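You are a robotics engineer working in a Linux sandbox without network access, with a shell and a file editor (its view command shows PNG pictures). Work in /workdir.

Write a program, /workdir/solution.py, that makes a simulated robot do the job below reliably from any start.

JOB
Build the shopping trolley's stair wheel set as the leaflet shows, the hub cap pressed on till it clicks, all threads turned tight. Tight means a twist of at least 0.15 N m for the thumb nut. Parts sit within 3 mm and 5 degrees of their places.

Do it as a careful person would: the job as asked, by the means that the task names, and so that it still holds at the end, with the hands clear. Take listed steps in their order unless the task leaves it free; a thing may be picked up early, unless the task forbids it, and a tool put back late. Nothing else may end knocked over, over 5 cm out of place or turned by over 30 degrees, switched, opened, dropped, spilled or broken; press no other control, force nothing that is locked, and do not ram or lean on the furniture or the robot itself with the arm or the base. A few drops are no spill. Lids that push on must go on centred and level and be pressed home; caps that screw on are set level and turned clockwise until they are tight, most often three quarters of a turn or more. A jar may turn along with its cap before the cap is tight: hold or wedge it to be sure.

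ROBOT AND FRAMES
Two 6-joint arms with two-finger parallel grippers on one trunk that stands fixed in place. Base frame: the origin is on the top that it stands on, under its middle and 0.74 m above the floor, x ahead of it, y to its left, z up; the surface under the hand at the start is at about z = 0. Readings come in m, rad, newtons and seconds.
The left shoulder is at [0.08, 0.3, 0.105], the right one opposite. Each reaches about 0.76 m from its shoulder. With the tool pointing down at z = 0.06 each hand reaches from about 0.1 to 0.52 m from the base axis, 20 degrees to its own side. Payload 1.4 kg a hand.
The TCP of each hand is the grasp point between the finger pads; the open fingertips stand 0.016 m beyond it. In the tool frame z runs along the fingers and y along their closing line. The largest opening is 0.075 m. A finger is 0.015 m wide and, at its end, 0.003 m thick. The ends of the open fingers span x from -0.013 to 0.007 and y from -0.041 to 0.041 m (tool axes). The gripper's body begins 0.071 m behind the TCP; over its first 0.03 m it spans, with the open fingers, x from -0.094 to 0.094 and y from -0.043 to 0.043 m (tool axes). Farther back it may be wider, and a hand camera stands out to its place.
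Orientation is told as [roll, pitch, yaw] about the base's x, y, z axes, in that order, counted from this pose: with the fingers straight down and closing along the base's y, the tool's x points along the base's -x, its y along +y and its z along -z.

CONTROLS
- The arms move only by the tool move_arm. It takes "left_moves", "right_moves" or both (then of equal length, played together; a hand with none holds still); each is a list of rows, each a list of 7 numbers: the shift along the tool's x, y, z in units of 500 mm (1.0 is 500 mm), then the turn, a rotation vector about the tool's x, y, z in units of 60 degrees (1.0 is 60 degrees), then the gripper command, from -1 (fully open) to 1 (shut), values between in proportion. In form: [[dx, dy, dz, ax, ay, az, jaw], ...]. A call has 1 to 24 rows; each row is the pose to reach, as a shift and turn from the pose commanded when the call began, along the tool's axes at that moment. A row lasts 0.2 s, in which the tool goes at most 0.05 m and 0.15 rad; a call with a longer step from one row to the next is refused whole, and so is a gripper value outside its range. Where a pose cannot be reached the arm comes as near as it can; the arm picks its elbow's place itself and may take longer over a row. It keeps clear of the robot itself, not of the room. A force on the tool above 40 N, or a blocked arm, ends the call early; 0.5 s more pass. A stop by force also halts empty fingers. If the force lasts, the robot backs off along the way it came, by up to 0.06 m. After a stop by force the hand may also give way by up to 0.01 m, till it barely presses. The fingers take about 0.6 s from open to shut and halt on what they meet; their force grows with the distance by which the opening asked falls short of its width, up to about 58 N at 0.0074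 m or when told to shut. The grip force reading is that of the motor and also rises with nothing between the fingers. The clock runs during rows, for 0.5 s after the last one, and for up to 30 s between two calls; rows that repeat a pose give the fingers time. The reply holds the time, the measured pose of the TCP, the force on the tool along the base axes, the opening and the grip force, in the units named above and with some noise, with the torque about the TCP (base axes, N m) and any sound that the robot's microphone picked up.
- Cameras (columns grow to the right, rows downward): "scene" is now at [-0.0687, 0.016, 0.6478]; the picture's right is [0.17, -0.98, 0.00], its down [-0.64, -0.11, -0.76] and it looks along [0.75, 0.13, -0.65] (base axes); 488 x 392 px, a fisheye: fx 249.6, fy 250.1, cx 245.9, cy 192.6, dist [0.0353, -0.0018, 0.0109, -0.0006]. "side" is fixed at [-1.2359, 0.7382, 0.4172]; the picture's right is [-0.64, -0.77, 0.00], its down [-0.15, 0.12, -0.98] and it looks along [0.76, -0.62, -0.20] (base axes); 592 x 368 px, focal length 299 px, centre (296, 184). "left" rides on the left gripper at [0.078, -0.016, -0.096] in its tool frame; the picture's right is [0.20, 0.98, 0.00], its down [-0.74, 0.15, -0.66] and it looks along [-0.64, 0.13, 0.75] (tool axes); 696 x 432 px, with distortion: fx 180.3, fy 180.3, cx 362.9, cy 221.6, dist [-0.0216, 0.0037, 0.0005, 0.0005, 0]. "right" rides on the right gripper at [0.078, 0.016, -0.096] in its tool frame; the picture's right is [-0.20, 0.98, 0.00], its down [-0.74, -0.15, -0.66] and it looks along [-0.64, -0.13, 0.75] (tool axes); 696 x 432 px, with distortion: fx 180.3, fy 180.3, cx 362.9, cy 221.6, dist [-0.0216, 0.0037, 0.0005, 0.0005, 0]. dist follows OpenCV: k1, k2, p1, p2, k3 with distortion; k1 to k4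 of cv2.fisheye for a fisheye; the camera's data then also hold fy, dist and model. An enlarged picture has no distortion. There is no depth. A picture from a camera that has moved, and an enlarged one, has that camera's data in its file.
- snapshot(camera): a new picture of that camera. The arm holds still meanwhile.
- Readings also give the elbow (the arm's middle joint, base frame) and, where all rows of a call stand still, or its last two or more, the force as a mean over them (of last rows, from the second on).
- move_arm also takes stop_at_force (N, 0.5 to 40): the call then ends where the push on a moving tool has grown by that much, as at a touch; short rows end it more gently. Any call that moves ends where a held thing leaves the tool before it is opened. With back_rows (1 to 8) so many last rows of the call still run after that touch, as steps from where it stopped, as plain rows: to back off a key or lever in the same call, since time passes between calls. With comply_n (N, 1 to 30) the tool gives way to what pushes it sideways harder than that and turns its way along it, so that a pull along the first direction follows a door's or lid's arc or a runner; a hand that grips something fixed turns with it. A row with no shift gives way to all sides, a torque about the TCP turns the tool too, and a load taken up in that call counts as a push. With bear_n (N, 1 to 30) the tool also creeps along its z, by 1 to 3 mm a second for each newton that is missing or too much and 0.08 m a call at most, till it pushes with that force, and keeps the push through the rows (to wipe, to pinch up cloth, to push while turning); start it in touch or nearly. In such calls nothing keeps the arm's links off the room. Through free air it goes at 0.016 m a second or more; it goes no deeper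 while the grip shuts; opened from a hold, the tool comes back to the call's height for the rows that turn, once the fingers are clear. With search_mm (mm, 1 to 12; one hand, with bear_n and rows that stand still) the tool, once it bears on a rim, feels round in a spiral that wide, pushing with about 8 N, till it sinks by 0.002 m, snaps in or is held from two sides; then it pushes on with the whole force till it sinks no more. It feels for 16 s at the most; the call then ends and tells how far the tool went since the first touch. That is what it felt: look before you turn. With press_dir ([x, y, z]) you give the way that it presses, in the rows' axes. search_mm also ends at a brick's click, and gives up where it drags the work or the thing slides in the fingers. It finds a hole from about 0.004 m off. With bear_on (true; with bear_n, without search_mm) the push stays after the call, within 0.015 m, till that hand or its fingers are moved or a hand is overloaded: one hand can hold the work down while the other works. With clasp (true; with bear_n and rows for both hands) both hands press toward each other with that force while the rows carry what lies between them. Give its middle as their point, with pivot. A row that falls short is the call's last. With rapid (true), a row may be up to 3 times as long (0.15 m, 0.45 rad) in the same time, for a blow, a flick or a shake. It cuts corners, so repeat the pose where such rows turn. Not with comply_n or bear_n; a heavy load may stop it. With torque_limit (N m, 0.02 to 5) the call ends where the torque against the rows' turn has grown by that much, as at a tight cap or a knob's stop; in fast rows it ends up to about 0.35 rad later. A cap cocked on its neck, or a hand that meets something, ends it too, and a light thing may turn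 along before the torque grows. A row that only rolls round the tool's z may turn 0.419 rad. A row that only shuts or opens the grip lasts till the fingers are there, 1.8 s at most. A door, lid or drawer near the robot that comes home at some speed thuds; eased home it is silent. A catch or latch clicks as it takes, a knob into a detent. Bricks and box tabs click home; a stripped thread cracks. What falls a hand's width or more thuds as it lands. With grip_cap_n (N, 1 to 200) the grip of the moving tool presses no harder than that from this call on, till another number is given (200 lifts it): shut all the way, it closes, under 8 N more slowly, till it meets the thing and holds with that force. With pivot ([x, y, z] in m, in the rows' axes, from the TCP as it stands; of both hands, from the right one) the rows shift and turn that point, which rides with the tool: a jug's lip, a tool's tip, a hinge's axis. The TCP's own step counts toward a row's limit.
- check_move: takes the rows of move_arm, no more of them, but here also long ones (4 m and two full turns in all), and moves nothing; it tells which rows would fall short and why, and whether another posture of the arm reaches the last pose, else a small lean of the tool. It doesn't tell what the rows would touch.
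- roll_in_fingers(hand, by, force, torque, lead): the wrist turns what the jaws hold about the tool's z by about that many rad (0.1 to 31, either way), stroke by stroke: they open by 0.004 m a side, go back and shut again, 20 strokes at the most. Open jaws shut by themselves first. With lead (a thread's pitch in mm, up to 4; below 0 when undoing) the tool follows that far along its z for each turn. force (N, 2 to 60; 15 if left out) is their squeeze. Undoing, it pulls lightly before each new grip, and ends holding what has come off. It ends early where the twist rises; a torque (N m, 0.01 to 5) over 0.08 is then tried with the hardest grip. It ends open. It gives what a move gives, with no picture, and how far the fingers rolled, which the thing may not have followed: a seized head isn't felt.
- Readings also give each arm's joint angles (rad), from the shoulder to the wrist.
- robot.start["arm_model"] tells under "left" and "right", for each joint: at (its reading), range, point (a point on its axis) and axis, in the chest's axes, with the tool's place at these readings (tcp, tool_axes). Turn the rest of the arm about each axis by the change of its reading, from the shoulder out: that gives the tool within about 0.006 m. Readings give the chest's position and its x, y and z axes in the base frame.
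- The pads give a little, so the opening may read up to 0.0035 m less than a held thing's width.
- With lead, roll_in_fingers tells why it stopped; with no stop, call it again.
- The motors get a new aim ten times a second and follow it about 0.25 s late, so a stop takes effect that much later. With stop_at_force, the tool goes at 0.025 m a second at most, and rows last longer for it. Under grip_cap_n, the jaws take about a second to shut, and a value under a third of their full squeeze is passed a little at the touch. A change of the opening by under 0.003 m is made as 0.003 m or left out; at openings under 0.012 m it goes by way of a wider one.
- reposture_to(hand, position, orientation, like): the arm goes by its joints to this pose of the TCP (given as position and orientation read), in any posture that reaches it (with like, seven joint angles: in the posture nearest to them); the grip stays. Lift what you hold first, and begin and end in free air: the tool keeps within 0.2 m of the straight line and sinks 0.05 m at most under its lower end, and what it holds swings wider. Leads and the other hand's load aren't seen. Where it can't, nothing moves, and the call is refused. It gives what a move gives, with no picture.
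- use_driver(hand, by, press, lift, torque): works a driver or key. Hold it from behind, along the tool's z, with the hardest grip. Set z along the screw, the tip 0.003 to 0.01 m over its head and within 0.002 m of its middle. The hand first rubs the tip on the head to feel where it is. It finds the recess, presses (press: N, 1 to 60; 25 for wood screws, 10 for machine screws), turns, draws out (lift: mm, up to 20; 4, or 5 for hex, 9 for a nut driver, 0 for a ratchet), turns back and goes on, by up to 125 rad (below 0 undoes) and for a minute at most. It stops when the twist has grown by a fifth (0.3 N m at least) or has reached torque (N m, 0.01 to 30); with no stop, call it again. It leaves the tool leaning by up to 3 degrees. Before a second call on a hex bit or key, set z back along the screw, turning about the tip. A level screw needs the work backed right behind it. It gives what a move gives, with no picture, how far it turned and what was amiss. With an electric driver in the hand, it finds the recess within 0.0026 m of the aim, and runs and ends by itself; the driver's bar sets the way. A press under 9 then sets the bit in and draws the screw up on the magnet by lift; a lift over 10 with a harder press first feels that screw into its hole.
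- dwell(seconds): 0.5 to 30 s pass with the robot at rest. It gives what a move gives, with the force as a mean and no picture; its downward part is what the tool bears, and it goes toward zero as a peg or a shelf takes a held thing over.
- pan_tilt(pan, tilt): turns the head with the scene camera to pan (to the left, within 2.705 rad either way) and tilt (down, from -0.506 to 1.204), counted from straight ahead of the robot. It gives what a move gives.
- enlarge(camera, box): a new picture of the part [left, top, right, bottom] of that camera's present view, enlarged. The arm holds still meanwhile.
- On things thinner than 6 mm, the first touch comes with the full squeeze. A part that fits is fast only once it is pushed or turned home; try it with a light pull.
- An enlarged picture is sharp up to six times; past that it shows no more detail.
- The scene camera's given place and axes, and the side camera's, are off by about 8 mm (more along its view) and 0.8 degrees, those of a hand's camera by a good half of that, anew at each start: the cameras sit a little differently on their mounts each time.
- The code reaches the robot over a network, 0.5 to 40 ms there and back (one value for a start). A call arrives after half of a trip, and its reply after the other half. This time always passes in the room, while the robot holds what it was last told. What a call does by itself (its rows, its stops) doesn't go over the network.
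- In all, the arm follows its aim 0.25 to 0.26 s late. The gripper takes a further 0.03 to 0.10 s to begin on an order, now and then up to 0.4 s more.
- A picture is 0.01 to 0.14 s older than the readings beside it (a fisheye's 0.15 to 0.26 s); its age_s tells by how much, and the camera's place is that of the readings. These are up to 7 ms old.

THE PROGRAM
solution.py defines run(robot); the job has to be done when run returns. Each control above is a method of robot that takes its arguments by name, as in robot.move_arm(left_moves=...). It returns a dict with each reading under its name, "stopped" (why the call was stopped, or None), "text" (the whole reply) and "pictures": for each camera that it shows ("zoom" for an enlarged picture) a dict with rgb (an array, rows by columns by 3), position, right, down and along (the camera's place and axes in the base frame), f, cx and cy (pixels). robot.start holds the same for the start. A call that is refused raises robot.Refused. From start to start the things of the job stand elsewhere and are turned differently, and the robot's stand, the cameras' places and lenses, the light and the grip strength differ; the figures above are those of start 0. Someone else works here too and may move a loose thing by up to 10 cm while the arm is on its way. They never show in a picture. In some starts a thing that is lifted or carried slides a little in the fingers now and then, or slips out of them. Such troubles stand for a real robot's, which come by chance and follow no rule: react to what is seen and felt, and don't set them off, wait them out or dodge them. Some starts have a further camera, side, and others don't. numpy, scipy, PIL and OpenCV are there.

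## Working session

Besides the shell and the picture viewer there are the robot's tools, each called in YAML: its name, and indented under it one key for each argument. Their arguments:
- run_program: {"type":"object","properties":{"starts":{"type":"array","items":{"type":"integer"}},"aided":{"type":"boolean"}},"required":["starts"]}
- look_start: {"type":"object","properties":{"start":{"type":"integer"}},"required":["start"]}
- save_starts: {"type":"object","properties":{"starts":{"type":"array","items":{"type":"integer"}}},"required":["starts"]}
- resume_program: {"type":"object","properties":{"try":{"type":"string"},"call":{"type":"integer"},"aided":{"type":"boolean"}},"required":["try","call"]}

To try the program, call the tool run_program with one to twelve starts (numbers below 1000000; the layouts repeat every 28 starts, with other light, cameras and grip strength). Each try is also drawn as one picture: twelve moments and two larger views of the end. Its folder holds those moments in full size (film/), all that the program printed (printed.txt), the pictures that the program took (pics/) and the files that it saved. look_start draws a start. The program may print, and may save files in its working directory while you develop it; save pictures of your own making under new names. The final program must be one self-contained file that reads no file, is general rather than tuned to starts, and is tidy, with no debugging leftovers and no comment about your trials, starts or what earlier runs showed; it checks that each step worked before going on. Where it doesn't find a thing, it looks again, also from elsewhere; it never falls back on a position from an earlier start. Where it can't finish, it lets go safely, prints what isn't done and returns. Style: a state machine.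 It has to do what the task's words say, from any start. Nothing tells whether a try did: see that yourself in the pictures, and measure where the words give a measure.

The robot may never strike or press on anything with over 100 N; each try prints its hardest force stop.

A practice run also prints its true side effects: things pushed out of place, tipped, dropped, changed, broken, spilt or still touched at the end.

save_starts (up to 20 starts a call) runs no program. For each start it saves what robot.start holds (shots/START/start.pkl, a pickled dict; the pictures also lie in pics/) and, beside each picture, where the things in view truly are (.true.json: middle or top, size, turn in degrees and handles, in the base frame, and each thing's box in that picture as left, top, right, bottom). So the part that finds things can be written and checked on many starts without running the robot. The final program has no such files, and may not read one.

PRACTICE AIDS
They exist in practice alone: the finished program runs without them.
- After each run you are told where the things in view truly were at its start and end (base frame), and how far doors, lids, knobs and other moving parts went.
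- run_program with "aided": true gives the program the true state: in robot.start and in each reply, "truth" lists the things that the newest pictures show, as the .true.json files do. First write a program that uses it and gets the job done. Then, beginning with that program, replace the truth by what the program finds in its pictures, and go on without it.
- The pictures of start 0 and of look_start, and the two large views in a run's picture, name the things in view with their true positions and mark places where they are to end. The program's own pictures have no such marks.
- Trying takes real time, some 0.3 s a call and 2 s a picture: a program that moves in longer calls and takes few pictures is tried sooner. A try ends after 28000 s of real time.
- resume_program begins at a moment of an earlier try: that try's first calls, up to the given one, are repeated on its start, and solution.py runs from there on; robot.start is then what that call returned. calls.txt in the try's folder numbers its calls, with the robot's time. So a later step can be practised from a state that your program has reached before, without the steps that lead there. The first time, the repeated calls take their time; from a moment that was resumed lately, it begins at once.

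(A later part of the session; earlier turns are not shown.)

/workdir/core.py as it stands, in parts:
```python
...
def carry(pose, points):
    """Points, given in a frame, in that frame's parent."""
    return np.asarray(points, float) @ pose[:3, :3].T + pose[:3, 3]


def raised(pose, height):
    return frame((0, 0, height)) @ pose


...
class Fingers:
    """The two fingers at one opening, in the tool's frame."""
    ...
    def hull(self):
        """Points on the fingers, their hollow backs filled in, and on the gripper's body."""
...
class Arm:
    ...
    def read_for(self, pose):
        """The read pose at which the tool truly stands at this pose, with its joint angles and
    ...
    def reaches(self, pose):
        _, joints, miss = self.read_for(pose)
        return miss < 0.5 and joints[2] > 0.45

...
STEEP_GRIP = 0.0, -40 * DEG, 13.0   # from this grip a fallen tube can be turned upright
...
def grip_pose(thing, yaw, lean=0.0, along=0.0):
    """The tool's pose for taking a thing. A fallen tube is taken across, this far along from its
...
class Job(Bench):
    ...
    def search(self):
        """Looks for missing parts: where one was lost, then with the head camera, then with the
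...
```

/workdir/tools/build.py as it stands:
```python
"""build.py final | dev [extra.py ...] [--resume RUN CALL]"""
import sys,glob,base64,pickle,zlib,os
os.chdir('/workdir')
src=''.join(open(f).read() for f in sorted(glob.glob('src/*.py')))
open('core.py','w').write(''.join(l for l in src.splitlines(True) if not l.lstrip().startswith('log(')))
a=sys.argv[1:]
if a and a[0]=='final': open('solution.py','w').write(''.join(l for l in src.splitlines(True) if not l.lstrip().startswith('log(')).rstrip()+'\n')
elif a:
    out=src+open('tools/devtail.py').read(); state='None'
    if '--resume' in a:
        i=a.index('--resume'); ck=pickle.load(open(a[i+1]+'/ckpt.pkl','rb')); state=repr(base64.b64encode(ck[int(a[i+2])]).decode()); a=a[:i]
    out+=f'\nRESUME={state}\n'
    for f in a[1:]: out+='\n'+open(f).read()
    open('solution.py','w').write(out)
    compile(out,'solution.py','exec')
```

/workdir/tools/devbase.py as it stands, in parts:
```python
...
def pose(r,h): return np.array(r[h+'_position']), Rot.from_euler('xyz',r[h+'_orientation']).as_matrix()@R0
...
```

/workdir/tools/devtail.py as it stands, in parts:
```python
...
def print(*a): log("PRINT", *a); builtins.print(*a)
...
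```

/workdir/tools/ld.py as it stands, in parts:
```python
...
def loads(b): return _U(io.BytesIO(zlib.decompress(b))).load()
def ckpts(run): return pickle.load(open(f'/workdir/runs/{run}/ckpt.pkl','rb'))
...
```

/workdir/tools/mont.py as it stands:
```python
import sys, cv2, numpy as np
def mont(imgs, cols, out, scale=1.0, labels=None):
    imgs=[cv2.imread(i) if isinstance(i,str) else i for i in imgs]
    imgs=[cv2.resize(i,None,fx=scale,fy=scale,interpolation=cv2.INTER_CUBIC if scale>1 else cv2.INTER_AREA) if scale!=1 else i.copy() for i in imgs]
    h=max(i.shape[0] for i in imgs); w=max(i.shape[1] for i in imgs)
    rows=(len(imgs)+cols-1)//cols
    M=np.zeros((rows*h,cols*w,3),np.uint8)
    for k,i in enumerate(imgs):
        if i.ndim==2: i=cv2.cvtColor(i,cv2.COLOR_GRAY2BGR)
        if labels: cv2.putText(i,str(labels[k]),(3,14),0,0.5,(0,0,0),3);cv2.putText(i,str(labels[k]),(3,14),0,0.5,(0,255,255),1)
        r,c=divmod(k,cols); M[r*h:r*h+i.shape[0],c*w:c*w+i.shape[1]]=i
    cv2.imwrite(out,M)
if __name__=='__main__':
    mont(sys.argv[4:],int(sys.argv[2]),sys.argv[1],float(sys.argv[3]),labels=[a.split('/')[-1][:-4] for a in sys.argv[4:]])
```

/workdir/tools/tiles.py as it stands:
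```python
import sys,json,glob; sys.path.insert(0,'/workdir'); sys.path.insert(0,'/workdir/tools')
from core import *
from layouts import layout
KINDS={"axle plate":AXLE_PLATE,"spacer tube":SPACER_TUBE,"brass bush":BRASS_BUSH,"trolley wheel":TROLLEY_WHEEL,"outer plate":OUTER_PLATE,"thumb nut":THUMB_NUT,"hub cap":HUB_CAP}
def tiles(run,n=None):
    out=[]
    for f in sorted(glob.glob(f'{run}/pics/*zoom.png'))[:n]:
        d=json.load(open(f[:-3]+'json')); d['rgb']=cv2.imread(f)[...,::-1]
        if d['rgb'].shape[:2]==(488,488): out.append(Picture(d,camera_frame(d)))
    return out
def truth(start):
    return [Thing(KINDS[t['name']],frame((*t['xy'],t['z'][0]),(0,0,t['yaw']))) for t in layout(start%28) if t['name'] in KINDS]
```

```bash
cd /workdir; cat src/20_shapes.py; cat tools/devtail.py; cat tools/lg.sh
```

```text
# ---------------------------------------------------------------------------------------------
# Shapes. Each tells its edges as seen from an eye, and which points lie inside it.
# A body is a list of (shape, frame).
# ---------------------------------------------------------------------------------------------

def ring(radius, height, count=None):
    """Points and tangents of a level circle."""
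    count = count or int(np.clip(3 * radius, 16, 64))
    angle = (np.arange(count) + 0.3) * 2 * np.pi / count
    cos, sin, zero = np.cos(angle), np.sin(angle), 0 * angle
    return np.c_[radius * cos, radius * sin, zero + height], np.c_[-sin, cos, zero]


def line(start, end, count, margin=0.08):
    """Points and tangents of a straight edge."""
    start, way = np.array(start, float), np.subtract(end, start)
    share = np.linspace(margin, 1 - margin, count)[:, None]
    return start + share * way, np.tile(way / norm(way), (count, 1))


def joined(pieces):
    return tuple(np.concatenate(column) for column in zip(*pieces))


class Lathe:
    """A round shape: its profile and its sharp rings as (radius, height), its wall as
    (radius, from, to)."""

    def __init__(self, profile, bore=0.0, rings=(), wall=None):
        self.radii, self.heights = np.array(profile, float).T
        self.bore, self.rings, self.wall = bore, rings, wall
        self.radius, self.height = self.radii.max(), self.heights[-1]

    def edges(self, eye):
        pieces = [np.empty((2, 0, 3))] + [ring(*one) for one in self.rings]
        if self.wall and norm(eye[:2]) > 3 * self.wall[0]:
            radius, low, high = self.wall
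            for side in (-1, 1):
                angle = heading(eye) + side * np.arccos(radius / norm(eye[:2]))
                x, y = radius * np.cos(angle), radius * np.sin(angle)
                pieces.append(line((x, y, low), (x, y, high), int(4 + (high - low) / 4)))
        return joined(pieces)

    def blank(self):
        """The same shape without edges: it only hides."""
        return Lathe(np.c_[self.radii, self.heights], self.bore)

    def holds(self, points, margin):
        radius, height = np.hypot(points[..., 0], points[..., 1]), points[..., 2]
        return ((height > self.heights[0] - margin) & (height < self.height + margin)
                & (radius < np.interp(height, self.heights, self.radii) + margin)
                & (radius > (self.bore - margin if self.bore else -1)))


class Star:
    """The three-armed plate."""
    arm, tip, waist, height = 60.0, 13.85, 26.05, 7.0
    radius = arm + tip

    def __init__(self, hole=None):
        self.hole = hole
        corner = self.waist * np.array([np.cos(THIRD / 2), np.sin(THIRD / 2), 0])
        to_corner = corner - (self.arm, 0, 0)
        self.slant = heading(to_corner) - np.arccos(self.tip / norm(to_corner))
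        angle = np.linspace(0.05, 1, 10) * self.slant
        outward = np.c_[np.cos(angle), np.sin(angle), 0 * angle]
        arc = (self.arm, 0, 0) + self.tip * outward
        half = joined([(arc, np.cross((0, 0, 1), outward)), line(arc[-1], corner, 20, 0.05)])
        whole = joined([half, (half[0] * (1, -1, 1), half[1] * (-1, 1, 1))])
        self.outline = joined([[carry(frame(spin=(0, 0, k * THIRD)), column) for column in whole]
                               for k in range(3)])

    def edges(self, eye):
        points, tangents = self.outline
        faces_eye = (np.cross(tangents, (0, 0, 1)) * (eye - points)).sum(1) > 0
        pieces = [(points + np.outer(np.where(faces_eye, 1.0, 6.0), (0, 0, 1)), tangents)]
        if self.hole:
            points, tangents = ring(self.hole, self.height - 0.3)
            pieces += [(carry(axle, points), tangents) for axle in AXLES]
        return joined(pieces)

    def holds(self, points, margin):
        radius = np.hypot(points[..., 0], points[..., 1])
        angle = np.abs(wrapped(np.arctan2(points[..., 1], points[..., 0]), THIRD))
        x, y = radius * np.cos(angle) - self.arm, radius * np.sin(angle)
        from_axle = np.hypot(x, y)
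        out = np.where(np.arctan2(y, x) < self.slant, from_axle,
                       x * np.cos(self.slant) + y * np.sin(self.slant))
        inside = (out < self.tip + margin) & (np.abs(points[..., 2] - 3.5) < 2.9 + margin)
        return inside & (from_axle > self.hole - margin) if self.hole else inside


class Fingers:
    """The two fingers at one opening, in the tool's frame."""
    tip = 15.0
    front = 7.0
    back_z, back_x = (-60, -26.6, -12.6, 3.4, 14.3), (-62, -41.2, -29.6, -16.0, -3.6)
    outer_z, outer_y = (-60, -39.6, -12.2, 15.0), (27.5, 19.0, 7.66, 2.83)
    radius, height = 100.0, 0.0

    def __init__(self, opening):
        self.half = opening / 2

    def pad(self, z):
        return self.half - 0.19 + 0.042 * (self.tip - z)

    def edges(self, eye):
        pieces = []
        for side in (-1, 1):
            outer = [(self.front, side * (self.half + y), z)
                     for y, z in zip(self.outer_y[1:], self.outer_z[1:])]
            back = [(x, side * self.pad(z), z) for x, z in zip(self.back_x[1:], self.back_z[1:])]
            pieces += [line(a, b, 14) for a, b in zip(outer, outer[1:])]
            pieces += [line(a, b, 8, 0.12) for a, b in zip(back, back[1:])]
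            pieces.append(line((self.front, side * (self.half + 0.8), self.tip),
                               (self.front, side * (self.half + 2.1), self.tip), 4))
        return joined(pieces)

    def holds(self, points, margin):
        x, y, z = points[..., 0], np.abs(points[..., 1]), points[..., 2]
        fingers = ((z < self.tip + margin) & (x < self.front + margin)
                   & (x > np.interp(z, self.back_z, self.back_x) - margin)
                   & (y > self.pad(z) - margin)
                   & (y < self.half + np.interp(z, self.outer_z, self.outer_y) + margin))
        return fingers | ((z < -52) & (x < 12) & (x > -75) & (y < 65))

    def hull(self):
        """Points on the fingers, their hollow backs filled in, and on the gripper's body."""
        fingers = [(x, side * (self.half + y), z)
                   for z in np.arange(self.tip, -61, -5) for side in (-1, 1)
                   for x in np.linspace(-3.6 - 1.05 * (self.tip - z), self.front, 9)
                   for y in np.linspace(0, np.interp(z, self.outer_z, self.outer_y), 4)]
        across = np.linspace(-43, 43, 11)
        return np.array([*fingers, *product(np.linspace(-94, 94, 24), across, [-71]),
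                         *product((-94, 94), across, np.arange(-80, -140, -9))])


HOME = np.eye(4)
AXLES = [frame((Star.arm * np.cos(k * THIRD), Star.arm * np.sin(k * THIRD), 0)) for k in range(3)]

PIN = Lathe([(4, 7), (4, 62), (2.9, 64)], rings=[(2.9, 64), (4.05, 55.7)], wall=(3.95, 9, 62))
SPIGOT = Lathe([(7.9, 7), (7.9, 18.6)], 4.6, [(7.9, 18.2), (4.6, 18.5)])
BOSS = Lathe([(13, 7), (13, 18.4)], 4.5, [(13.05, 17.9), (4.55, 18.1)])
SPACER = Lathe([(12, 0), (12, 42)], 8.5, [(12.06, 0.3), (11.96, 41.7), (8.53, 41.15)],
               (12.03, 1, 41))
BUSH = Lathe([(7, 0), (7, 42)], 4.5, [(6.98, 0.35), (6.61, 41.8), (4.5, 41.1)], (6.96, 1, 41))
WHEEL = Lathe([(13, 0), (13, 10.6), (34, 10.7), (38, 17), (38, 23), (34, 28.9), (13, 29), (13, 40)],
              7.5, [(30.7, 29.3), (26.8, 29.3), (13, 39.6), (7.5, 39.2)], (13, 31, 39))
NUT = Lathe([(10.9, 0), (10.9, 3), (13, 4), (13, 14.5), (11, 17)], rings=[(10.9, 0.5), (11, 17)])
CAP = Lathe([(17, 0), (17, 13.1), (14.2, 16.5)], rings=[(17, 0.2), (17, 13.1), (14.2, 16.5)],
            wall=(17, 1, 12))
PEG = Lathe([(27, 0), (27, 11.5), (7, 11.6), (7, 24)])     # with its share of the peg board


def placed(body, pose):
    return [(shape, pose @ place) for shape, place in body]


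def extent(body):
    """Points that enclose a body."""
    return np.concatenate([carry(place, ring(shape.radius, height, 12)[0] if isinstance(shape, Lathe)
                                 else shape.outline[0] + (0, 0, height))
                           for shape, place in body for height in (0, shape.height)])


def inside(body, points, margin):
    """Which of the points lie in the body, grown by the margin."""
    result = np.zeros(points.shape[:-1], bool)
    for shape, place in body:
        local = carry(inv(place), points)
        near = (local ** 2).sum(-1) < (np.hypot(shape.radius, shape.height) + 2 * abs(margin)) ** 2
        result[near] |= shape.holds(local[near], margin)
    return result


def in_sight(points, eye, body, hiders):
    """Which points of a body are hidden neither by itself nor by the hiders."""
    distance = norm(eye - points, axis=1, keepdims=True)
    steps = np.minimum(np.r_[np.arange(1, 12, 1.0), np.arange(12, 200, 2.5)], distance)
    rays = points[:, None] + ((eye - points) / distance)[:, None] * steps[..., None]
    return ~(inside(body, rays, -0.4) | inside(hiders, rays, 0.8)).any(1)


def visible_edges(body, eye, hiders=()):
    """Points and tangents of those edges of a body that the eye sees."""
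    pieces = []
    for shape, place in body:
        points, tangents = shape.edges(carry(inv(place), eye))
        pieces.append((carry(place, points), tangents @ place[:3, :3].T))
    points, tangents = joined(pieces)
    seen = in_sight(points, eye, body, hiders)
    return points[seen], tangents[seen]



# ======================= DEV TAIL =======================
import pickle, io, base64, zlib, time, builtins, traceback, sys
np.set_printoptions(precision=2, suppress=True, linewidth=220)
_LOG = open("dev.txt", "w")
class _D: n = 0; t = 0.0; truth = {}; ck = {}; pics = 0; job = None; save = True; last = None
def log(*a): builtins.print(f"[{_D.n} {_D.t:.0f}s]", *a, file=_LOG, flush=True)
def print(*a): log("PRINT", *a); builtins.print(*a)
def six(p): return offset_of(p) * [1, 1, 1, 1 / DEG, 1 / DEG, 1 / DEG]
class _Spent(BaseException): pass
DEV_BUDGET = 1600; DEV_MINUTES = 100; _T0 = time.time(); _D.used = 0
class _Proxy:
    def __init__(s, robot): s.r = robot; s.start = robot.start; s.Refused = robot.Refused
    def __getattr__(s, name):
        def call(**k):
            _D.used += 1
            if _D.used > DEV_BUDGET or time.time() - _T0 > 60 * DEV_MINUTES: raise _Spent("dev budget spent")
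            _D.n += 1
            try: r = getattr(s.r, name)(**k)
            except s.Refused as e: log("REFUSED", name, e); raise
            _D.t = r.get("t", _D.t); _D.last = r
            if r.get("pictures") and "truth" in r: _D.truth = r["truth"]
            if name == "check_move":
                if "every row" not in r["text"]: log("  check:", r["text"][:200].replace("\n", " | "))
            elif "left_position" in r:
                h = k.get("hand") or ("right" if "right_moves" in k else "left")
                o = {a: b for a, b in k.items() if not a.endswith("_moves")}
                rows = k.get(h + "_moves")
                extra = [l for l in r["text"].split("\n") if l and "joints allow" not in l and not l.startswith(("t:", "left_", "right_", "chest", "head", "truth"))]
                log("   ", name, len(rows) if rows else "", o or "", np.array(r[h + "_position"]) * 1000, "F", r[h + "_wrist_force"], "M", r[h + "_ft_torque"], "w", round(r[h + "_gripper_width"] * 1000, 1), r[h + "_grip_force"], r["stopped"] or "", " | ".join(extra)[:400])
            return r
        return call
def _overlay(p, body, pose, hiders):
    im = np.ascontiguousarray(np.clip(p.rgb[..., ::-1], 0, 255).astype(np.uint8))
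    P, Tn = visible_edges(placed(body, pose), p.eye, hiders); ok = p.shows(p.project(P)); P, Tn = P[ok], Tn[ok]
    if len(P):
        uv = p.project(P); sc = p.scale(P.mean(0)); g, w = p.nearest_edges(uv, p.normals(P, Tn), max(2, 0.4 * sc))
        for a, gg, ww in zip(uv, g, w): cv2.circle(im, tuple(np.round(a * 16).astype(int)), 18, (0, 255, 0) if ww > 0.3 and abs(gg) < max(1, 0.2 * sc) else (255, 0, 255), -1, cv2.LINE_AA, 4)
    return im
_fit = fit
_FITS = []
def fit(pictures, body, guess, spread, reach=None, pivot=None, hiders=()):
    r = _fit(pictures, body, guess, spread, reach, pivot, hiders)
    pv = guess if pivot is None else pivot
    who = sys._getframe(1).f_code.co_name + "<" + sys._getframe(2).f_code.co_name
    if _D.save and hasattr(pictures[0], "read"):
        _D.pics += 1
        log("  fit", _D.pics, who, "match %.2f n %d" % (r.match, r.count), "step", six(inv(pv) @ r.pose @ inv(guess) @ pv), "sd", np.sqrt(np.diag(r.doubt)) * [1, 1, 1, 57, 57, 57])
        cv2.imwrite(f"fit{_D.pics:03d}_c{_D.n}.jpg", _overlay(pictures[0], body, r.pose, hiders), [cv2.IMWRITE_JPEG_QUALITY, 80])
        _FITS.append(dict(k=_D.pics, call=_D.n, who=who, camera=pictures[0].camera, body=body, guess=guess, spread=spread, reach=reach, pivot=pivot, hiders=hiders, pose=r.pose, tool=getattr(pictures[0], "tool", None)))
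    return r
class _Pk(pickle.Pickler):
    def persistent_id(s, o):
        if isinstance(o, _Proxy): return "@robot"
        return s.names.get(id(o))
def _dumps(o):
    b = io.BytesIO(); p = _Pk(b); G = globals()
    p.names = {id(v): k for k, v in G.items() if not k.startswith("_") and (isinstance(v, (Kind, Lathe)) or isinstance(v, type) and v.__module__ == Kind.__module__)}
    p.dump(o); return zlib.compress(b.getvalue())
def _loads(b, robot):
    u = pickle.Unpickler(io.BytesIO(zlib.decompress(b)))
    class U(pickle.Unpickler):
        def persistent_load(s, k): return robot if k == "@robot" else globals()[k]
    return U(io.BytesIO(zlib.decompress(b))).load()
_step = Job.step
def _dev_step(self, state):
    keep = self.rig.readings
    self.rig.readings = {k: v for k, v in keep.items() if k not in ("pictures", "truth")}
    if state.__name__ not in ("verify", "align", "enter"): _D.ck[_D.n] = _dumps((self, state.__name__, _D.n))
    self.rig.readings = keep
    if state.__name__ == globals().get("STOP_AT"): raise _Spent("stop")
    log("STATE", state.__name__, self.part.kind.name if getattr(self, "part", None) else "")
    return _step(self, state)
Job.step = _dev_step
_NAMES = {"axle plate": AXLE_PLATE, "spacer tube": SPACER_TUBE, "brass bush": BRASS_BUSH, "trolley wheel": TROLLEY_WHEEL, "outer plate": OUTER_PLATE, "thumb nut": THUMB_NUT, "hub cap": HUB_CAP}
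def truth_things(truth):
    out = []
    for t in truth:
        k = _NAMES.get(t["name"])
        if k:
            c = 1000 * np.array(t["centre"]); yaw = (t["yaw"] + 90) * DEG
            if not k.round: c[:2] -= 15 * np.array([np.cos(yaw), np.sin(yaw)])
            out.append(Thing(k, frame((c[0], c[1], 1000 * t["foot_top_z"][0]), (0, 0, yaw))))
    return out
def truth_of(job, thing):
    pose = job.axle.pose @ thing.pose if job.axle and thing in job.axle.carried else thing.pose
    same = [t for t in truth_things(_D.truth) if t.kind is thing.kind.standing]
    if not same: return "T?"
    t = min(same, key=lambda t: apart(t.pose, pose)); d = pose[:3, 3] - t.pose[:3, 3]
    return "T(%.0f,%.0f,%.1f|z%.0f y%.0f)" % (*d, t.pose[2, 3], heading(t.pose[:, 0]) / DEG)
def show_truth(*names):
    for t in _D.truth:
        if t["name"] in names: log("  TRUTH", t["name"], t["centre"], "yaw", t["yaw"], "tilt", t["tilt"], t["foot_top_z"])
def run(robot):
    P = _Proxy(robot); _D.truth = robot.start.get("truth", [])
    try:
        if RESUME:
            job, name, _D.n = _loads(base64.b64decode(RESUME), P); job.rig.readings = robot.start if "left_position" in robot.start else job.rig.readings
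            _D.job = job; job.run(getattr(job, globals().get("RESUME_STATE", name)))
        else:
            _D.job = job = Job(P); job.run(job.survey)
    except (Exception, _Spent):
        log(traceback.format_exc()); builtins.print(traceback.format_exc()[-900:])
    finally:
        pickle.dump(_D.ck, open("ckpt.pkl", "wb")); open("fits.bin", "wb").write(_dumps(_FITS))
        log("cpu", time.process_time(), "real", time.time() - _T0, "calls", _D.used)
#!/bin/bash
# lg.sh RUN FROMCALL TOCALL [grep-v pattern]
awk -v a=$2 -v b=$3 '{n=substr($1,2)+0} /^\[/ && n>=a && n<=b' runs/$1/dev.txt | sed -E 's/ sd \[.*//; s/  +/ /g; s/\[ /[/g; s/ \]/]/g; s/move_arm/mv/' | grep -Ev "${4:-^$}" | cut -c1-${W:-170}
```

```bash
cd /workdir; grep -nE "PRINT|clearing|set down|leads|verified|part T|check:" runs/028_start109/dev.txt | cut -c1-200 | sed -E 's/  +/ /g' | tail -60
```

```text
273:[164 204s] set down [-0.18 0.77 1.81 0.24 -0.05 -0.44] push 3.4
285:[172 211s] part T(0,1,3.4|z-1 y-24) grip -1.0017728817596128 0.0
300:[184 222s] check: left hand would fall short: row 1, 2, 3, 4 (row 1: joint 4 at its end (1 is at the shoulder); short by 0.134 m and 1.71 rad; another posture of the arm reaches the last pose)
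301:[186 222s] clearing [ 179.92 -60.81 0. -0. -0. -151.83] score -54.53716647759924
308:[192 236s] set down [-0.03 0.11 0.15 -0.19 -0.01 -0.05] push 0.0
322:[202 245s] part T(3,-1,5.6|z-5 y-152) grip 1.2434077865182371 0.0
334:[210 254s] check: left hand would fall short: row 1, 2, 3, 4 (row 1: joint 6 at its end (1 is at the shoulder); short by 0.415 m and 1.274 rad; another posture of the arm reaches the last pose)
335:[212 254s] clearing [265.41 619.56 0. 0. 0. -40.11] score -54.677948556791975
342:[218 268s] set down [-0.95 0.27 1.88 0.01 -0.04 -0.22] push 2.5
356:[228 279s] part T(2,-1,7.7|z-4 y-41) grip -0.9928110748251777 -40.0
367:[235 286s] check: left hand would fall short: row 1, 2, 3, 4 (row 1: joint 6 at its end (1 is at the shoulder); short by 0.051 m and 2.147 rad; another posture of the arm reaches the last pose)
368:[236 286s] clearing [320.1 299.8 0. 0. 0. 17.19] score -56.445450567977886
376:[243 299s] set down [ 3.62 -1.88 0.23 -0.23 -1.1 -0.31] push 3.3
389:[253 310s] part T? grip 0.29912703587620515 0.0
477:[292 344s] check: left hand would fall short: row 4 (row 4: the arm would meet the robot's body; short by 0.008 m and 0.0 rad; no clear posture reaches the last pose from here; it does with the 
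485:[298 350s] part T(2,-1,0.1|z12 y-56) grip 0.29918100166119 0.0
500:[309 362s] PRINT In 'bring': DEV DROP.
517:[317 370s] leads [('brass', 'T(3,-1,0.0|z12 y-56)'), ('brass', 'T(3,-2,0.0|z12 y-56)'), ('falle', 'T(5,-5,-9.0|z9 y-92)'), ('falle', 'T(9,-4,-9.0|z9 y-92)')]
537:[334 388s] leads [('brass', 'T(3,-1,0.0|z12 y-56)'), ('brass', 'T(3,0,0.0|z12 y-56)'), ('brass', 'T(13,6,0.0|z12 y-56)'), ('falle', 'T(12,10,-12.0|z12 y-56)'), ('falle', 'T(5,-0,-12.0|z12 y-56)')]
559:[351 406s] leads [('brass', 'T(3,-1,0.0|z12 y-56)'), ('brass', 'T(4,0,0.0|z12 y-56)'), ('brass', 'T(12,6,0.0|z12 y-56)'), ('falle', 'T(-3,-3,-12.0|z12 y-56)'), ('falle', 'T(6,-1,-12.0|z12 y-56)')]
582:[354 413s] leads [('brass', 'T(1,-2,0.0|z12 y-56)'), ('brass', 'T(1,-2,0.0|z12 y-56)'), ('brass', 'T(1,-1,0.0|z12 y-56)'), ('falle', 'T(3,-1,-9.0|z9 y-92)')]
600:[357 416s] leads [('brass', 'T(3,-2,0.0|z12 y-56)'), ('brass', 'T(3,-2,0.0|z12 y-56)'), ('brass', 'T(3,-1,0.0|z12 y-56)')]
610:[360 419s] leads []
614:[363 421s] leads []
618:[366 423s] leads []
622:[369 426s] leads []
633:[377 435s] part T(2,-1,-0.1|z12 y-56) grip 0.301139571083356 0.0
725:[416 472s] part T(2,-2,0.1|z12 y-56) grip -0.00042213896425424835 0.0
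814:[454 509s] PRINT In 'choose': no brass bush is to be found.
832:[476 531s] leads [('brass', 'T(16,9,5.0|z7 y-7)'), ('brass', 'T(4,-2,5.0|z7 y-7)'), ('brass', 'T(-2,-2,5.0|z7 y-7)'), ('brass', 'T(12,1,5.0|z7 y-7)'), ('brass', 'T(-2,-1,5.0|z7 y-30)'), ('brass', 
848:[479 539s] verified False brass bush T(25,-526,5.0|z7 y-30)
858:[483 542s] verified True fallen brass bush T(2,-1,3.3|z9 y-92)
861:[484 542s] check: left hand would fall short: row 3, 4 (row 3: the arm would meet the robot's body; short by 0.038 m and 0.0 rad; no clear posture reaches the last pose from here; it does with t
862:[485 542s] check: left hand would fall short: row 2, 3, 4 (row 2: the arm would meet the robot's body; short by 0.042 m and 0.0 rad; no clear posture reaches the last pose from here; it does wit
863:[487 542s] check: left hand would fall short: row 3, 4 (row 3: the arm would meet the robot's body; short by 0.038 m and 0.0 rad; no clear posture reaches the last pose from here; it does with t
871:[493 548s] part T(2,1,4.2|z9 y-92) grip 4.375898715175849 -14.999999999999998
884:[503 557s] clearing [265.41 619.56 0. 0. 0. -22.92] score -71.84623816918011
890:[508 569s] set down [ -0.02 0.45 2.43 -0.03 -0.12 -179.98] push 2.3
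902:[516 577s] part T(1,1,4.4|z-3 y-23) grip -0.9993232480302342 0.0
912:[523 583s] clearing [265.41 619.56 0. 0. 0. -22.92] score -71.84714716325969
917:[527 589s] set down [-0.34 -0.29 2.04 -0.18 -0.13 0.76] push 0.9
930:[536 597s] part T(2,0,4.2|z-3 y-23) grip -0.996417587141961 0.0
941:[544 604s] clearing [265.41 619.56 0. 0. 0. -22.92] score -71.8478071732106
947:[549 611s] set down [-0.38 1.28 2.19 0.38 -0.14 0.1 ] push -0.2
959:[557 619s] part T(2,2,3.7|z-3 y-23) grip -0.9999501725451471 0.0
972:[567 628s] clearing [265.41 619.56 0. 0. 0. -22.92] score -71.85001431020103
977:[571 634s] set down [ 0.53 0.03 1.62 0.1 -0.13 -0.01] push 2.9
989:[579 641s] part T(1,1,3.9|z-3 y-23) grip -1.000742112820941 0.0
999:[584 647s] PRINT The fallen brass bush does not stand up.
1003:[588 649s] clearing [265.41 619.56 0. 0. 0. -22.92] score -71.8478071732106
1008:[592 655s] set down [-0.24 -0.15 1.72 -0.19 0.12 0.02] push 1.7
1015:[597 666s] PRINT Not done: one brass bush is not put on.
1016:[597 666s] PRINT Not done: one wheel is not put on.
1017:[597 666s] PRINT Not done: one wheel is not put on.
1018:[597 666s] PRINT Not done: one wheel is not put on.
1019:[597 666s] PRINT Not done: one outer plate is not put on.
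1020:[597 666s] PRINT Not done: one thumb nut is not put on.
1021:[597 666s] PRINT Not done: one thumb nut is not put on.
1022:[597 666s] PRINT Not done: one thumb nut is not put on.
1023:[597 666s] PRINT Not done: one hub cap is not put on.
```

```bash
cd /workdir; for s in 74 73 69; do echo == $s; grep -nE "PRINT|clearing|set down|leads|verified" runs/028_start$s/dev.txt | cut -c1-220 | sed -E 's/  +/ /g' | tail -22; done
```

```text
== 74
1325:[701 750s] verified False fallen brass bush T(6,0,1.5|z-3 y-155)
1333:[704 752s] leads [('brass', 'T(4,-2,5.0|z7 y-54)'), ('falle', 'T(9,0,3.0|z-3 y-155)')]
1343:[708 754s] verified False fallen brass bush T(5,-0,2.5|z-3 y-155)
1353:[711 758s] leads [('brass', 'T(5,-0,5.0|z7 y-54)'), ('brass', 'T(5,-0,5.0|z7 y-54)')]
1365:[714 761s] leads [('brass', 'T(6,3,5.0|z7 y-54)')]
1371:[717 764s] leads []
1373:[717 764s] PRINT In 'choose': no brass bush is to be found.
1391:[739 785s] leads [('brass', 'T(3,-2,5.0|z7 y4)'), ('brass', 'T(-1,-4,5.0|z7 y-54)'), ('brass', 'T(2,-2,5.0|z7 y4)'), ('brass', 'T(4,-1,5.0|z7 y-54)'), ('brass', 'T(-1,-4,15.0|z-3 y-155)'), ('falle', 'T(2,-1,3.0|z-3 
1405:[742 793s] verified False brass bush T(-1,-4,15.0|z-3 y-155)
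1413:[746 795s] verified False fallen brass bush T(6,0,1.3|z-3 y-155)
1429:[763 811s] leads [('brass', 'T(-1,-4,5.0|z7 y-54)'), ('brass', 'T(4,-1,5.0|z7 y-54)'), ('brass', 'T(3,-2,5.0|z7 y4)'), ('brass', 'T(2,-2,5.0|z7 y4)'), ('brass', 'T(-1,-4,15.0|z-3 y-155)'), ('falle', 'T(2,-1,3.0|z-3 
1443:[766 819s] verified False brass bush T(-1,-4,15.0|z-3 y-155)
1451:[770 820s] verified False fallen brass bush T(6,0,1.2|z-3 y-155)
1468:[773 823s] leads []
1474:[776 827s] leads [('falle', 'T(5,-1,3.0|z-3 y-155)')]
1482:[780 829s] verified False fallen brass bush T(6,0,1.7|z-3 y-155)
1491:[783 831s] leads [('brass', 'T(4,-2,5.0|z7 y-54)')]
1502:[786 834s] leads [('brass', 'T(5,0,5.0|z7 y-54)'), ('brass', 'T(5,0,5.0|z7 y-54)')]
1514:[789 837s] leads [('brass', 'T(6,3,5.0|z7 y-54)')]
1520:[792 840s] leads []
1522:[792 840s] PRINT In 'choose': no brass bush is to be found.
1544: leads = self.scan(self.missing())
== 73
1223:[684 725s] leads [('brass', 'T(8,-3,5.0|z7 y-16)')]
1235:[687 727s] leads [('brass', 'T(6,1,5.0|z7 y-10)'), ('brass', 'T(8,-1,5.0|z7 y-16)'), ('brass', 'T(8,-1,5.0|z7 y-16)')]
1247:[690 730s] leads [('brass', 'T(5,2,5.0|z7 y-16)')]
1251:[690 730s] PRINT In 'choose': no brass bush is to be found.
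1269:[712 752s] leads [('brass', 'T(0,2,5.0|z7 y-10)'), ('brass', 'T(6,-0,5.0|z7 y-16)')]
1285:[729 770s] leads [('brass', 'T(8,-1,5.0|z7 y-16)'), ('brass', 'T(-0,2,5.0|z7 y-10)'), ('brass', 'T(8,6,5.0|z7 y-16)'), ('brass', 'T(5,0,5.0|z7 y-10)')]
1302:[733 779s] leads []
1309:[736 782s] leads []
1315:[739 785s] leads []
1322:[742 787s] leads [('brass', 'T(8,-3,5.0|z7 y-16)'), ('brass', 'T(7,-1,5.0|z7 y-10)')]
1335:[745 790s] leads [('brass', 'T(6,2,5.0|z7 y-10)'), ('brass', 'T(8,-0,5.0|z7 y-16)')]
1345:[748 793s] leads [('brass', 'T(5,2,5.0|z7 y-16)'), ('falle', 'T(26,-0,-7.0|z7 y-16)')]
1351:[748 793s] PRINT In 'choose': no brass bush is to be found.
1359:[753 802s] PRINT Not done: one brass bush is not put on.
1360:[753 802s] PRINT Not done: one wheel is not put on.
1361:[753 802s] PRINT Not done: one wheel is not put on.
1362:[753 802s] PRINT Not done: one wheel is not put on.
1363:[753 802s] PRINT Not done: one outer plate is not put on.
1364:[753 802s] PRINT Not done: one thumb nut is not put on.
1365:[753 802s] PRINT Not done: one thumb nut is not put on.
1366:[753 802s] PRINT Not done: one thumb nut is not put on.
1367:[753 802s] PRINT Not done: one hub cap is not put on.
== 69
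980:[478 564s] leads []
997:[481 567s] leads []
1025:[484 571s] leads []
1046:[487 576s] leads []
1048:[487 576s] PRINT In 'choose': no spacer tube is to be found.
1066:[509 599s] leads [('space', 'T(102,-490,2.0|z10 y-129)'), ('space', 'T(190,-499,2.0|z10 y-129)'), ('space', 'T(200,-410,2.0|z10 y-129)'), ('space', 'T(100,-508,2.0|z10 y-129)'), ('space', 'T(102,-408,2.0|z10 y-129)'
1072:[512 612s] verified False spacer tube T(102,-490,2.0|z10 y-129)
1080:[516 613s] verified True spacer tube T(207,-573,-10.1|z10 y-129)
1083:[516 613s] PRINT In 'approach': there is no room to take the spacer tube.
1092:[521 620s] PRINT In 'approach': there is no room to take the spacer tube.
1100:[526 630s] PRINT Not done: one spacer tube is not put on.
1101:[526 630s] PRINT Not done: one brass bush is not put on.
1102:[526 630s] PRINT Not done: one brass bush is not put on.
1103:[526 630s] PRINT Not done: one brass bush is not put on.
1104:[526 630s] PRINT Not done: one wheel is not put on.
1105:[526 630s] PRINT Not done: one wheel is not put on.
1106:[526 630s] PRINT Not done: one wheel is not put on.
1107:[526 630s] PRINT Not done: one outer plate is not put on.
1108:[526 630s] PRINT Not done: one thumb nut is not put on.
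1109:[526 630s] PRINT Not done: one thumb nut is not put on.
1110:[526 630s] PRINT Not done: one thumb nut is not put on.
1111:[526 630s] PRINT Not done: one hub cap is not put on.
```

```bash
cd /workdir; python3 tools/build.py >/dev/null; cat > /tmp/t5.py <<'E'
import sys; sys.path.insert(0,'/workdir/tools')
from ld import *
from core import *
ck=ckpts('028_start109')
for c in sorted(ck):
    if 505<c<520:
        j,name,_=loads(ck[c]); print(c,name)
        if name=='approach':
            p=j.part; pose=grip_pose(p,*STEEP_GRIP); a=j.arm
            print(p.laid,p.pose[:3,3],[a.reaches(raised(pose,h)) for h in (0,15,25,35)],[a.read_for(raised(pose,h))[1:] for h in (25,35)], carry(pose,Fingers(32).hull())[:,2].min())
E
python3 /tmp/t5.py; ls runs/028_start74 | grep -E "fit1(0[5-9])"; grep -nE "fit 10[4-9] " runs/028_start74/dev.txt | cut -c1-200
```

```text
510 approach
True [265.4 619.6   0. ] [np.True_, np.True_, np.True_, np.False_] [(array([-0.6,  0.9,  1.2,  1.5,  2.2, -0.9]), np.float64(4.590604466681995e-05)), (array([-0.6,  0.9,  1.2,  1.5,  2.2, -0.9]), np.float64(3.5414838226467933))] 1.5999999999999996
516 grasp
fit105_c258.jpg
fit106_c261.jpg
fit107_c261.jpg
fit108_c262.jpg
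fit109_c262.jpg
421:[258 300s]   fit 104 detect<search match 0.42 n 29 step [15.52 -7.74  5.77 -0.04  0.34  7.82] sd [0.76 0.48 1.59 0.99 0.87 0.8 ]
422:[258 300s]   fit 105 detect<search match 0.55 n 41 step [ 8.75  0.15  4.05 -0.02 -0.2  -5.15] sd [1.61 0.21 2.01 0.99 0.91 0.53]
433:[261 302s]   fit 106 sight<verify match 0.72 n 42 step [ 1.26  0.08 -1.11  0.   -4.1   0.88] sd [0.21 0.16 0.91 0.3  1.07 0.39]
434:[261 302s]   fit 107 sight<verify match 0.69 n 40 step [  3.25  -1.61 -12.01   0.    -4.08   0.77] sd [0.2  0.15 0.91 0.3  1.07 0.41]
435:[262 302s]   fit 108 sight<verify match 0.59 n 34 step [ 0.22 -0.18 -1.19  0.   -4.32 -0.07] sd [0.22 0.15 0.93 0.3  1.14 0.4 ]
436:[262 302s]   fit 109 sight<verify match 0.60 n 35 step [ 1.19 -1.64 -9.96  0.   -0.43 -0.46] sd [0.21 0.14 0.83 0.3  0.94 0.38]
```

```bash
cd /workdir; python3 tools/mont.py /tmp/m.png 2 1.0 runs/028_start74/fit106_c261.jpg runs/028_start74/fit107_c261.jpg runs/028_start74/fit108_c262.jpg runs/028_start74/fit109_c262.jpg
```

```text
(no output)
```

View /tmp/m.png

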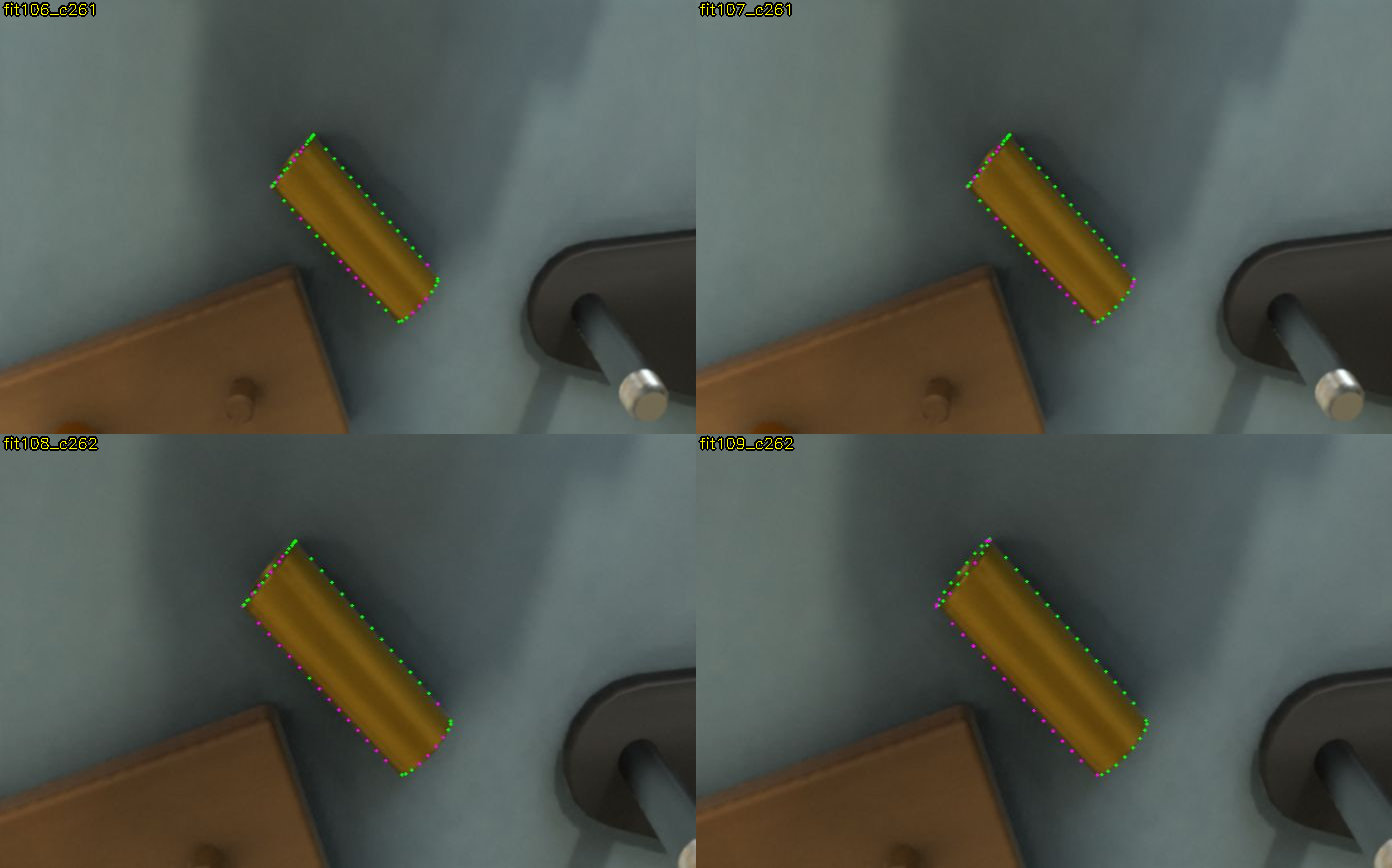

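```bash
cd /workdir; python3 - <<'E'
import re,glob
for f in sorted(glob.glob('runs/028_start*/dev.txt')):
    ms=[];seen=set()
    for l in open(f):
        if 'STATE verify' in l: ms=[]
        m=re.search(r'fit (\d+) sight<verify match ([\d.]+) n (\d+)',l)
        if m: ms.append(m.groups())
        m=re.search(r'verified (\w+) (.*) (T.*)',l)
        if m and int(l[1:].split()[0])>100:
            key=(m[2],m[3].split('|')[-1],m[1],re.sub(r'\d\b','',m[3].split('|')[0]))
            if key in seen: continue
            seen.add(key)
            print(f[14:17],m[1],m[2],m[3],ms[0][0] if ms else '',[x[1] for x in ms])
E
```

```text
109 True fallen spacer tube T(1,-2,4.8|z-3 y33) 64 ['0.92', '0.89', '0.90', '0.88']
109 False brass bush T(25,-526,5.0|z7 y-30) 156 ['0.22', '0.48']
109 True fallen brass bush T(2,-1,3.3|z9 y-92) 158 ['0.76', '0.82', '0.76', '0.87']
69/ False spacer tube T(102,-407,2.0|z10 y-129) 69 ['0.34', '0.43']
69/ False spacer tube T(108,-499,2.0|z10 y-129) 71 ['0.31', '0.37']
69/ False spacer tube T(200,-409,2.0|z10 y-129) 73 ['0.43', '0.36']
69/ False spacer tube T(202,-574,-9.9|z10 y-129) 75 ['0.63', '0.56', '0.55', '0.38']
69/ False spacer tube T(181,-415,2.0|z10 y-129) 79 ['0.47', '0.34']
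69/ False spacer tube T(189,-501,2.0|z10 y-129) 83 ['0.54', '0.51']
69/ False spacer tube T(107,-413,2.0|z10 y-129) 85 ['0.43', '0.38']
69/ False spacer tube T(473,106,2.0|z10 y-129) 87 ['0.38', '0.28']
69/ False spacer tube T(326,104,2.0|z10 y-129) 89 ['0.36', '0.39']
69/ False fallen spacer tube T(-14,-4,3.0|z10 y-129) 98 ['0.62', '0.72', '0.82', '0.78']
69/ False spacer tube T(199,-410,2.0|z10 y-129) 162 ['0.40', '0.38']
69/ False spacer tube T(200,-495,2.0|z10 y-129) 164 ['0.51', '0.52']
69/ False spacer tube T(103,-489,2.0|z10 y-129) 168 ['0.32', '0.37']
69/ False spacer tube T(199,-409,2.0|z10 y-129) 170 ['0.38', '0.38']
69/ False spacer tube T(190,-499,2.0|z10 y-129) 174 ['0.59', '0.54']
69/ False spacer tube T(469,107,2.0|z10 y-129) 176 ['0.27', '0.27']
69/ False spacer tube T(183,-409,2.0|z10 y-129) 255 ['0.43', '0.40']
69/ False spacer tube T(-29,-9,2.0|z10 y-129) 271 ['0.15', '0.36']
69/ False spacer tube T(436,-3,2.0|z10 y-129) 275 ['0.11', '0.09']
69/ False spacer tube T(333,88,2.0|z10 y-129) 361 ['0.39', '0.29']
69/ False spacer tube T(470,114,2.0|z10 y-129) 369 ['0.34', '0.30']
69/ True spacer tube T(207,-573,-10.1|z10 y-129) 449 ['0.57', '0.51', '0.57', '0.42']
73/ True fallen spacer tube T(3,-1,2.6|z0 y24) 62 ['0.91', '0.91', '0.91', '0.93']
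74/ True fallen spacer tube T(6,2,6.7|z-4 y46) 60 ['0.91', '0.90', '0.90', '0.91']
74/ False fallen brass bush T(6,0,1.9|z-3 y-155) 106 ['0.72', '0.69', '0.59', '0.60']
74/ False brass bush T(-1,-4,15.0|z-3 y-155) 110 ['0.18', '0.27']
74/ False fallen brass bush T(6,-0,1.7|z-3 y-155) 181 ['0.76', '0.69', '0.62', '0.60']
75/ False spacer tube T(-163,-293,17.0|z-5 y54) 64 ['0.30', '0.30']
75/ False spacer tube T(-151,-197,17.0|z-5 y54) 122 ['0.33', '0.28']
75/ False spacer tube T(-171,-298,17.0|z-5 y54) 124 ['0.32', '0.26']
75/ False spacer tube T(-242,-207,17.0|z-5 y54) 188 ['0.34', '0.30']
75/ False spacer tube T(-256,-213,17.0|z-5 y54) 244 ['0.41', '0.25']
75/ False spacer tube T(-245,-295,17.0|z-5 y54) 248 ['0.41', '0.50']
75/ False spacer tube T(-159,-189,17.0|z-5 y54) 250 ['0.31', '0.30']
75/ False spacer tube T(-168,-201,17.0|z-5 y54) 367 ['0.36', '0.33']
76/ True wheel T(-13,-3,0.8|z0 y-118) 52 ['0.99', '0.93']
76/ True fallen spacer tube T(-24,-5,5.0|z-3 y21) 64 ['0.81', '0.86', '0.81', '0.82']
76/ True fallen brass bush T? 108 ['0.92', '0.90', '0.92', '0.94']
78/ True fallen spacer tube T(5,-1,4.7|z-4 y-119) 66 ['0.85', '0.84', '0.80', '0.78']
78/ True brass bush T(6,-1,-0.1|z12 y-86) 113 ['0.67', '0.68', '0.71', '0.65']
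80/ True fallen spacer tube T(-11,3,6.6|z-5 y-178) 60 ['0.81', '0.83', '0.80', '0.85']
80/ True fallen brass bush T(-10,3,3.8|z-2 y-89) 105 ['0.86', '0.83', '0.77', '0.85']
82/ True wheel T(-12,-2,0.4|z0 y-69) 80 ['0.97', '0.97']
82/ True fallen spacer tube T(-5,-2,4.0|z-2 y-152) 98 ['0.85', '0.88', '0.87', '0.90']
82/ True fallen brass bush T(-6,-5,1.7|z9 y-136) 140 ['0.53', '0.92', '0.92', '0.92']
86/ True spacer tube T(16,-4,-0.2|z12 y-58) 75 ['0.45', '0.80', '0.55', '0.80']
86/ False spacer tube T(120,-167,14.0|z-2 y32) 104 ['0.45', '0.36']
86/ False spacer tube T(33,32,14.0|z-2 y32) 106 ['0.21', '0.21']
86/ True fallen spacer tube T(15,-3,2.5|z-2 y32) 108 ['0.93', '0.94', '0.94', '0.74']
```

```bash
cd /workdir; grep -nE "PRINT|STATE search|leads" runs/028_start73/dev.txt | sed -E 's/  +/ /g' | cut -c1-150 | sed -n 1,30p; ls runs/028_start73 | grep -vE "^fit" | head -20
```

```text
12:[18 21s] leads [('axle ', 'T(8,-7,0.0|z0 y-9)'), ('outer', 'T(8,-7,0.0|z0 y9)'), ('outer', 'T(4,-4,0.0|z0 y9)'), ('axle ', 'T(8,1,0.0|z0 y-9)'), ('
189:[113 146s] PRINT In 'bring': DEV DROP.
197:[118 151s] STATE search 
205:[121 153s] leads [('falle', 'T(3,-2,0.0|z0 y24)'), ('falle', 'T(3,-2,0.0|z0 y24)')]
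409:[255 272s] PRINT In 'bring': DEV DROP.
417:[260 277s] STATE search 
428:[263 279s] leads [('brass', 'T(6,-3,0.0|z12 y-74)'), ('brass', 'T(5,-3,0.0|z12 y-74)')]
434:[263 279s] STATE search 
444:[280 296s] leads [('brass', 'T(7,-3,0.0|z12 y-74)'), ('brass', 'T(8,-2,0.0|z12 y-74)'), ('brass', 'T(5,-0,0.0|z12 y-74)'), ('falle', 'T(19,-16,-12
458:[280 296s] STATE search 
468:[297 313s] leads [('brass', 'T(7,-3,0.0|z12 y-74)'), ('brass', 'T(5,-0,0.0|z12 y-74)'), ('brass', 'T(8,-2,0.0|z12 y-74)'), ('brass', 'T(5,-0,0.0|z
484:[297 313s] STATE search 
492:[301 322s] leads []
494:[301 322s] STATE search 
505:[304 325s] leads [('brass', 'T(5,-2,0.0|z12 y-74)'), ('brass', 'T(5,-2,0.0|z12 y-74)'), ('brass', 'T(6,-2,0.0|z12 y-74)')]
513:[304 325s] STATE search 
521:[307 328s] leads [('brass', 'T(5,-2,0.0|z12 y-74)'), ('brass', 'T(6,-2,0.0|z12 y-74)')]
527:[307 328s] STATE search 
529:[310 331s] leads []
531:[310 331s] STATE search 
533:[313 334s] leads []
535:[313 334s] STATE search 
537:[316 336s] leads []
730:[400 419s] PRINT In 'choose': no brass bush is to be found.
738:[405 426s] STATE search 
748:[422 441s] leads [('brass', 'T(-0,2,5.0|z7 y-10)'), ('brass', 'T(8,-1,5.0|z7 y-16)'), ('brass', 'T(8,6,5.0|z7 y-16)'), ('brass', 'T(10,5,5.0|z7 y-
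758:[422 441s] STATE search 
768:[439 458s] leads [('brass', 'T(0,2,5.0|z7 y-10)'), ('brass', 'T(5,0,5.0|z7 y-10)'), ('brass', 'T(10,5,5.0|z7 y-16)'), ('brass', 'T(5,8,5.0|z7 y-16
778:[439 458s] STATE search 
785:[443 468s] leads []
calls.txt
ckpt.pkl
dev.txt
film
film.png
pics
printed.txt
solution.py
```

```bash
cd /workdir; python3 - <<'E'
import glob,os
run='028_start73'
calls=[int(l.split()[0]) for l in open(f'runs/{run}/calls.txt') if 'enlarge' in l]
files=sorted(glob.glob(f"runs/{run}/pics/*_zoom.png"),key=lambda f:int(os.path.basename(f).split('_')[0]))
for c in (262,263): print(files[len(files)-len(calls)+calls.index(c)],end=' ')
E
```

```text
runs/028_start73/pics/292_zoom.png runs/028_start73/pics/293_zoom.png 
```

```bash
cd /workdir; python3 tools/mont.py /tmp/m.png 2 1.0 runs/028_start73/pics/292_zoom.png runs/028_start73/pics/293_zoom.png
```

```text
(no output)
```

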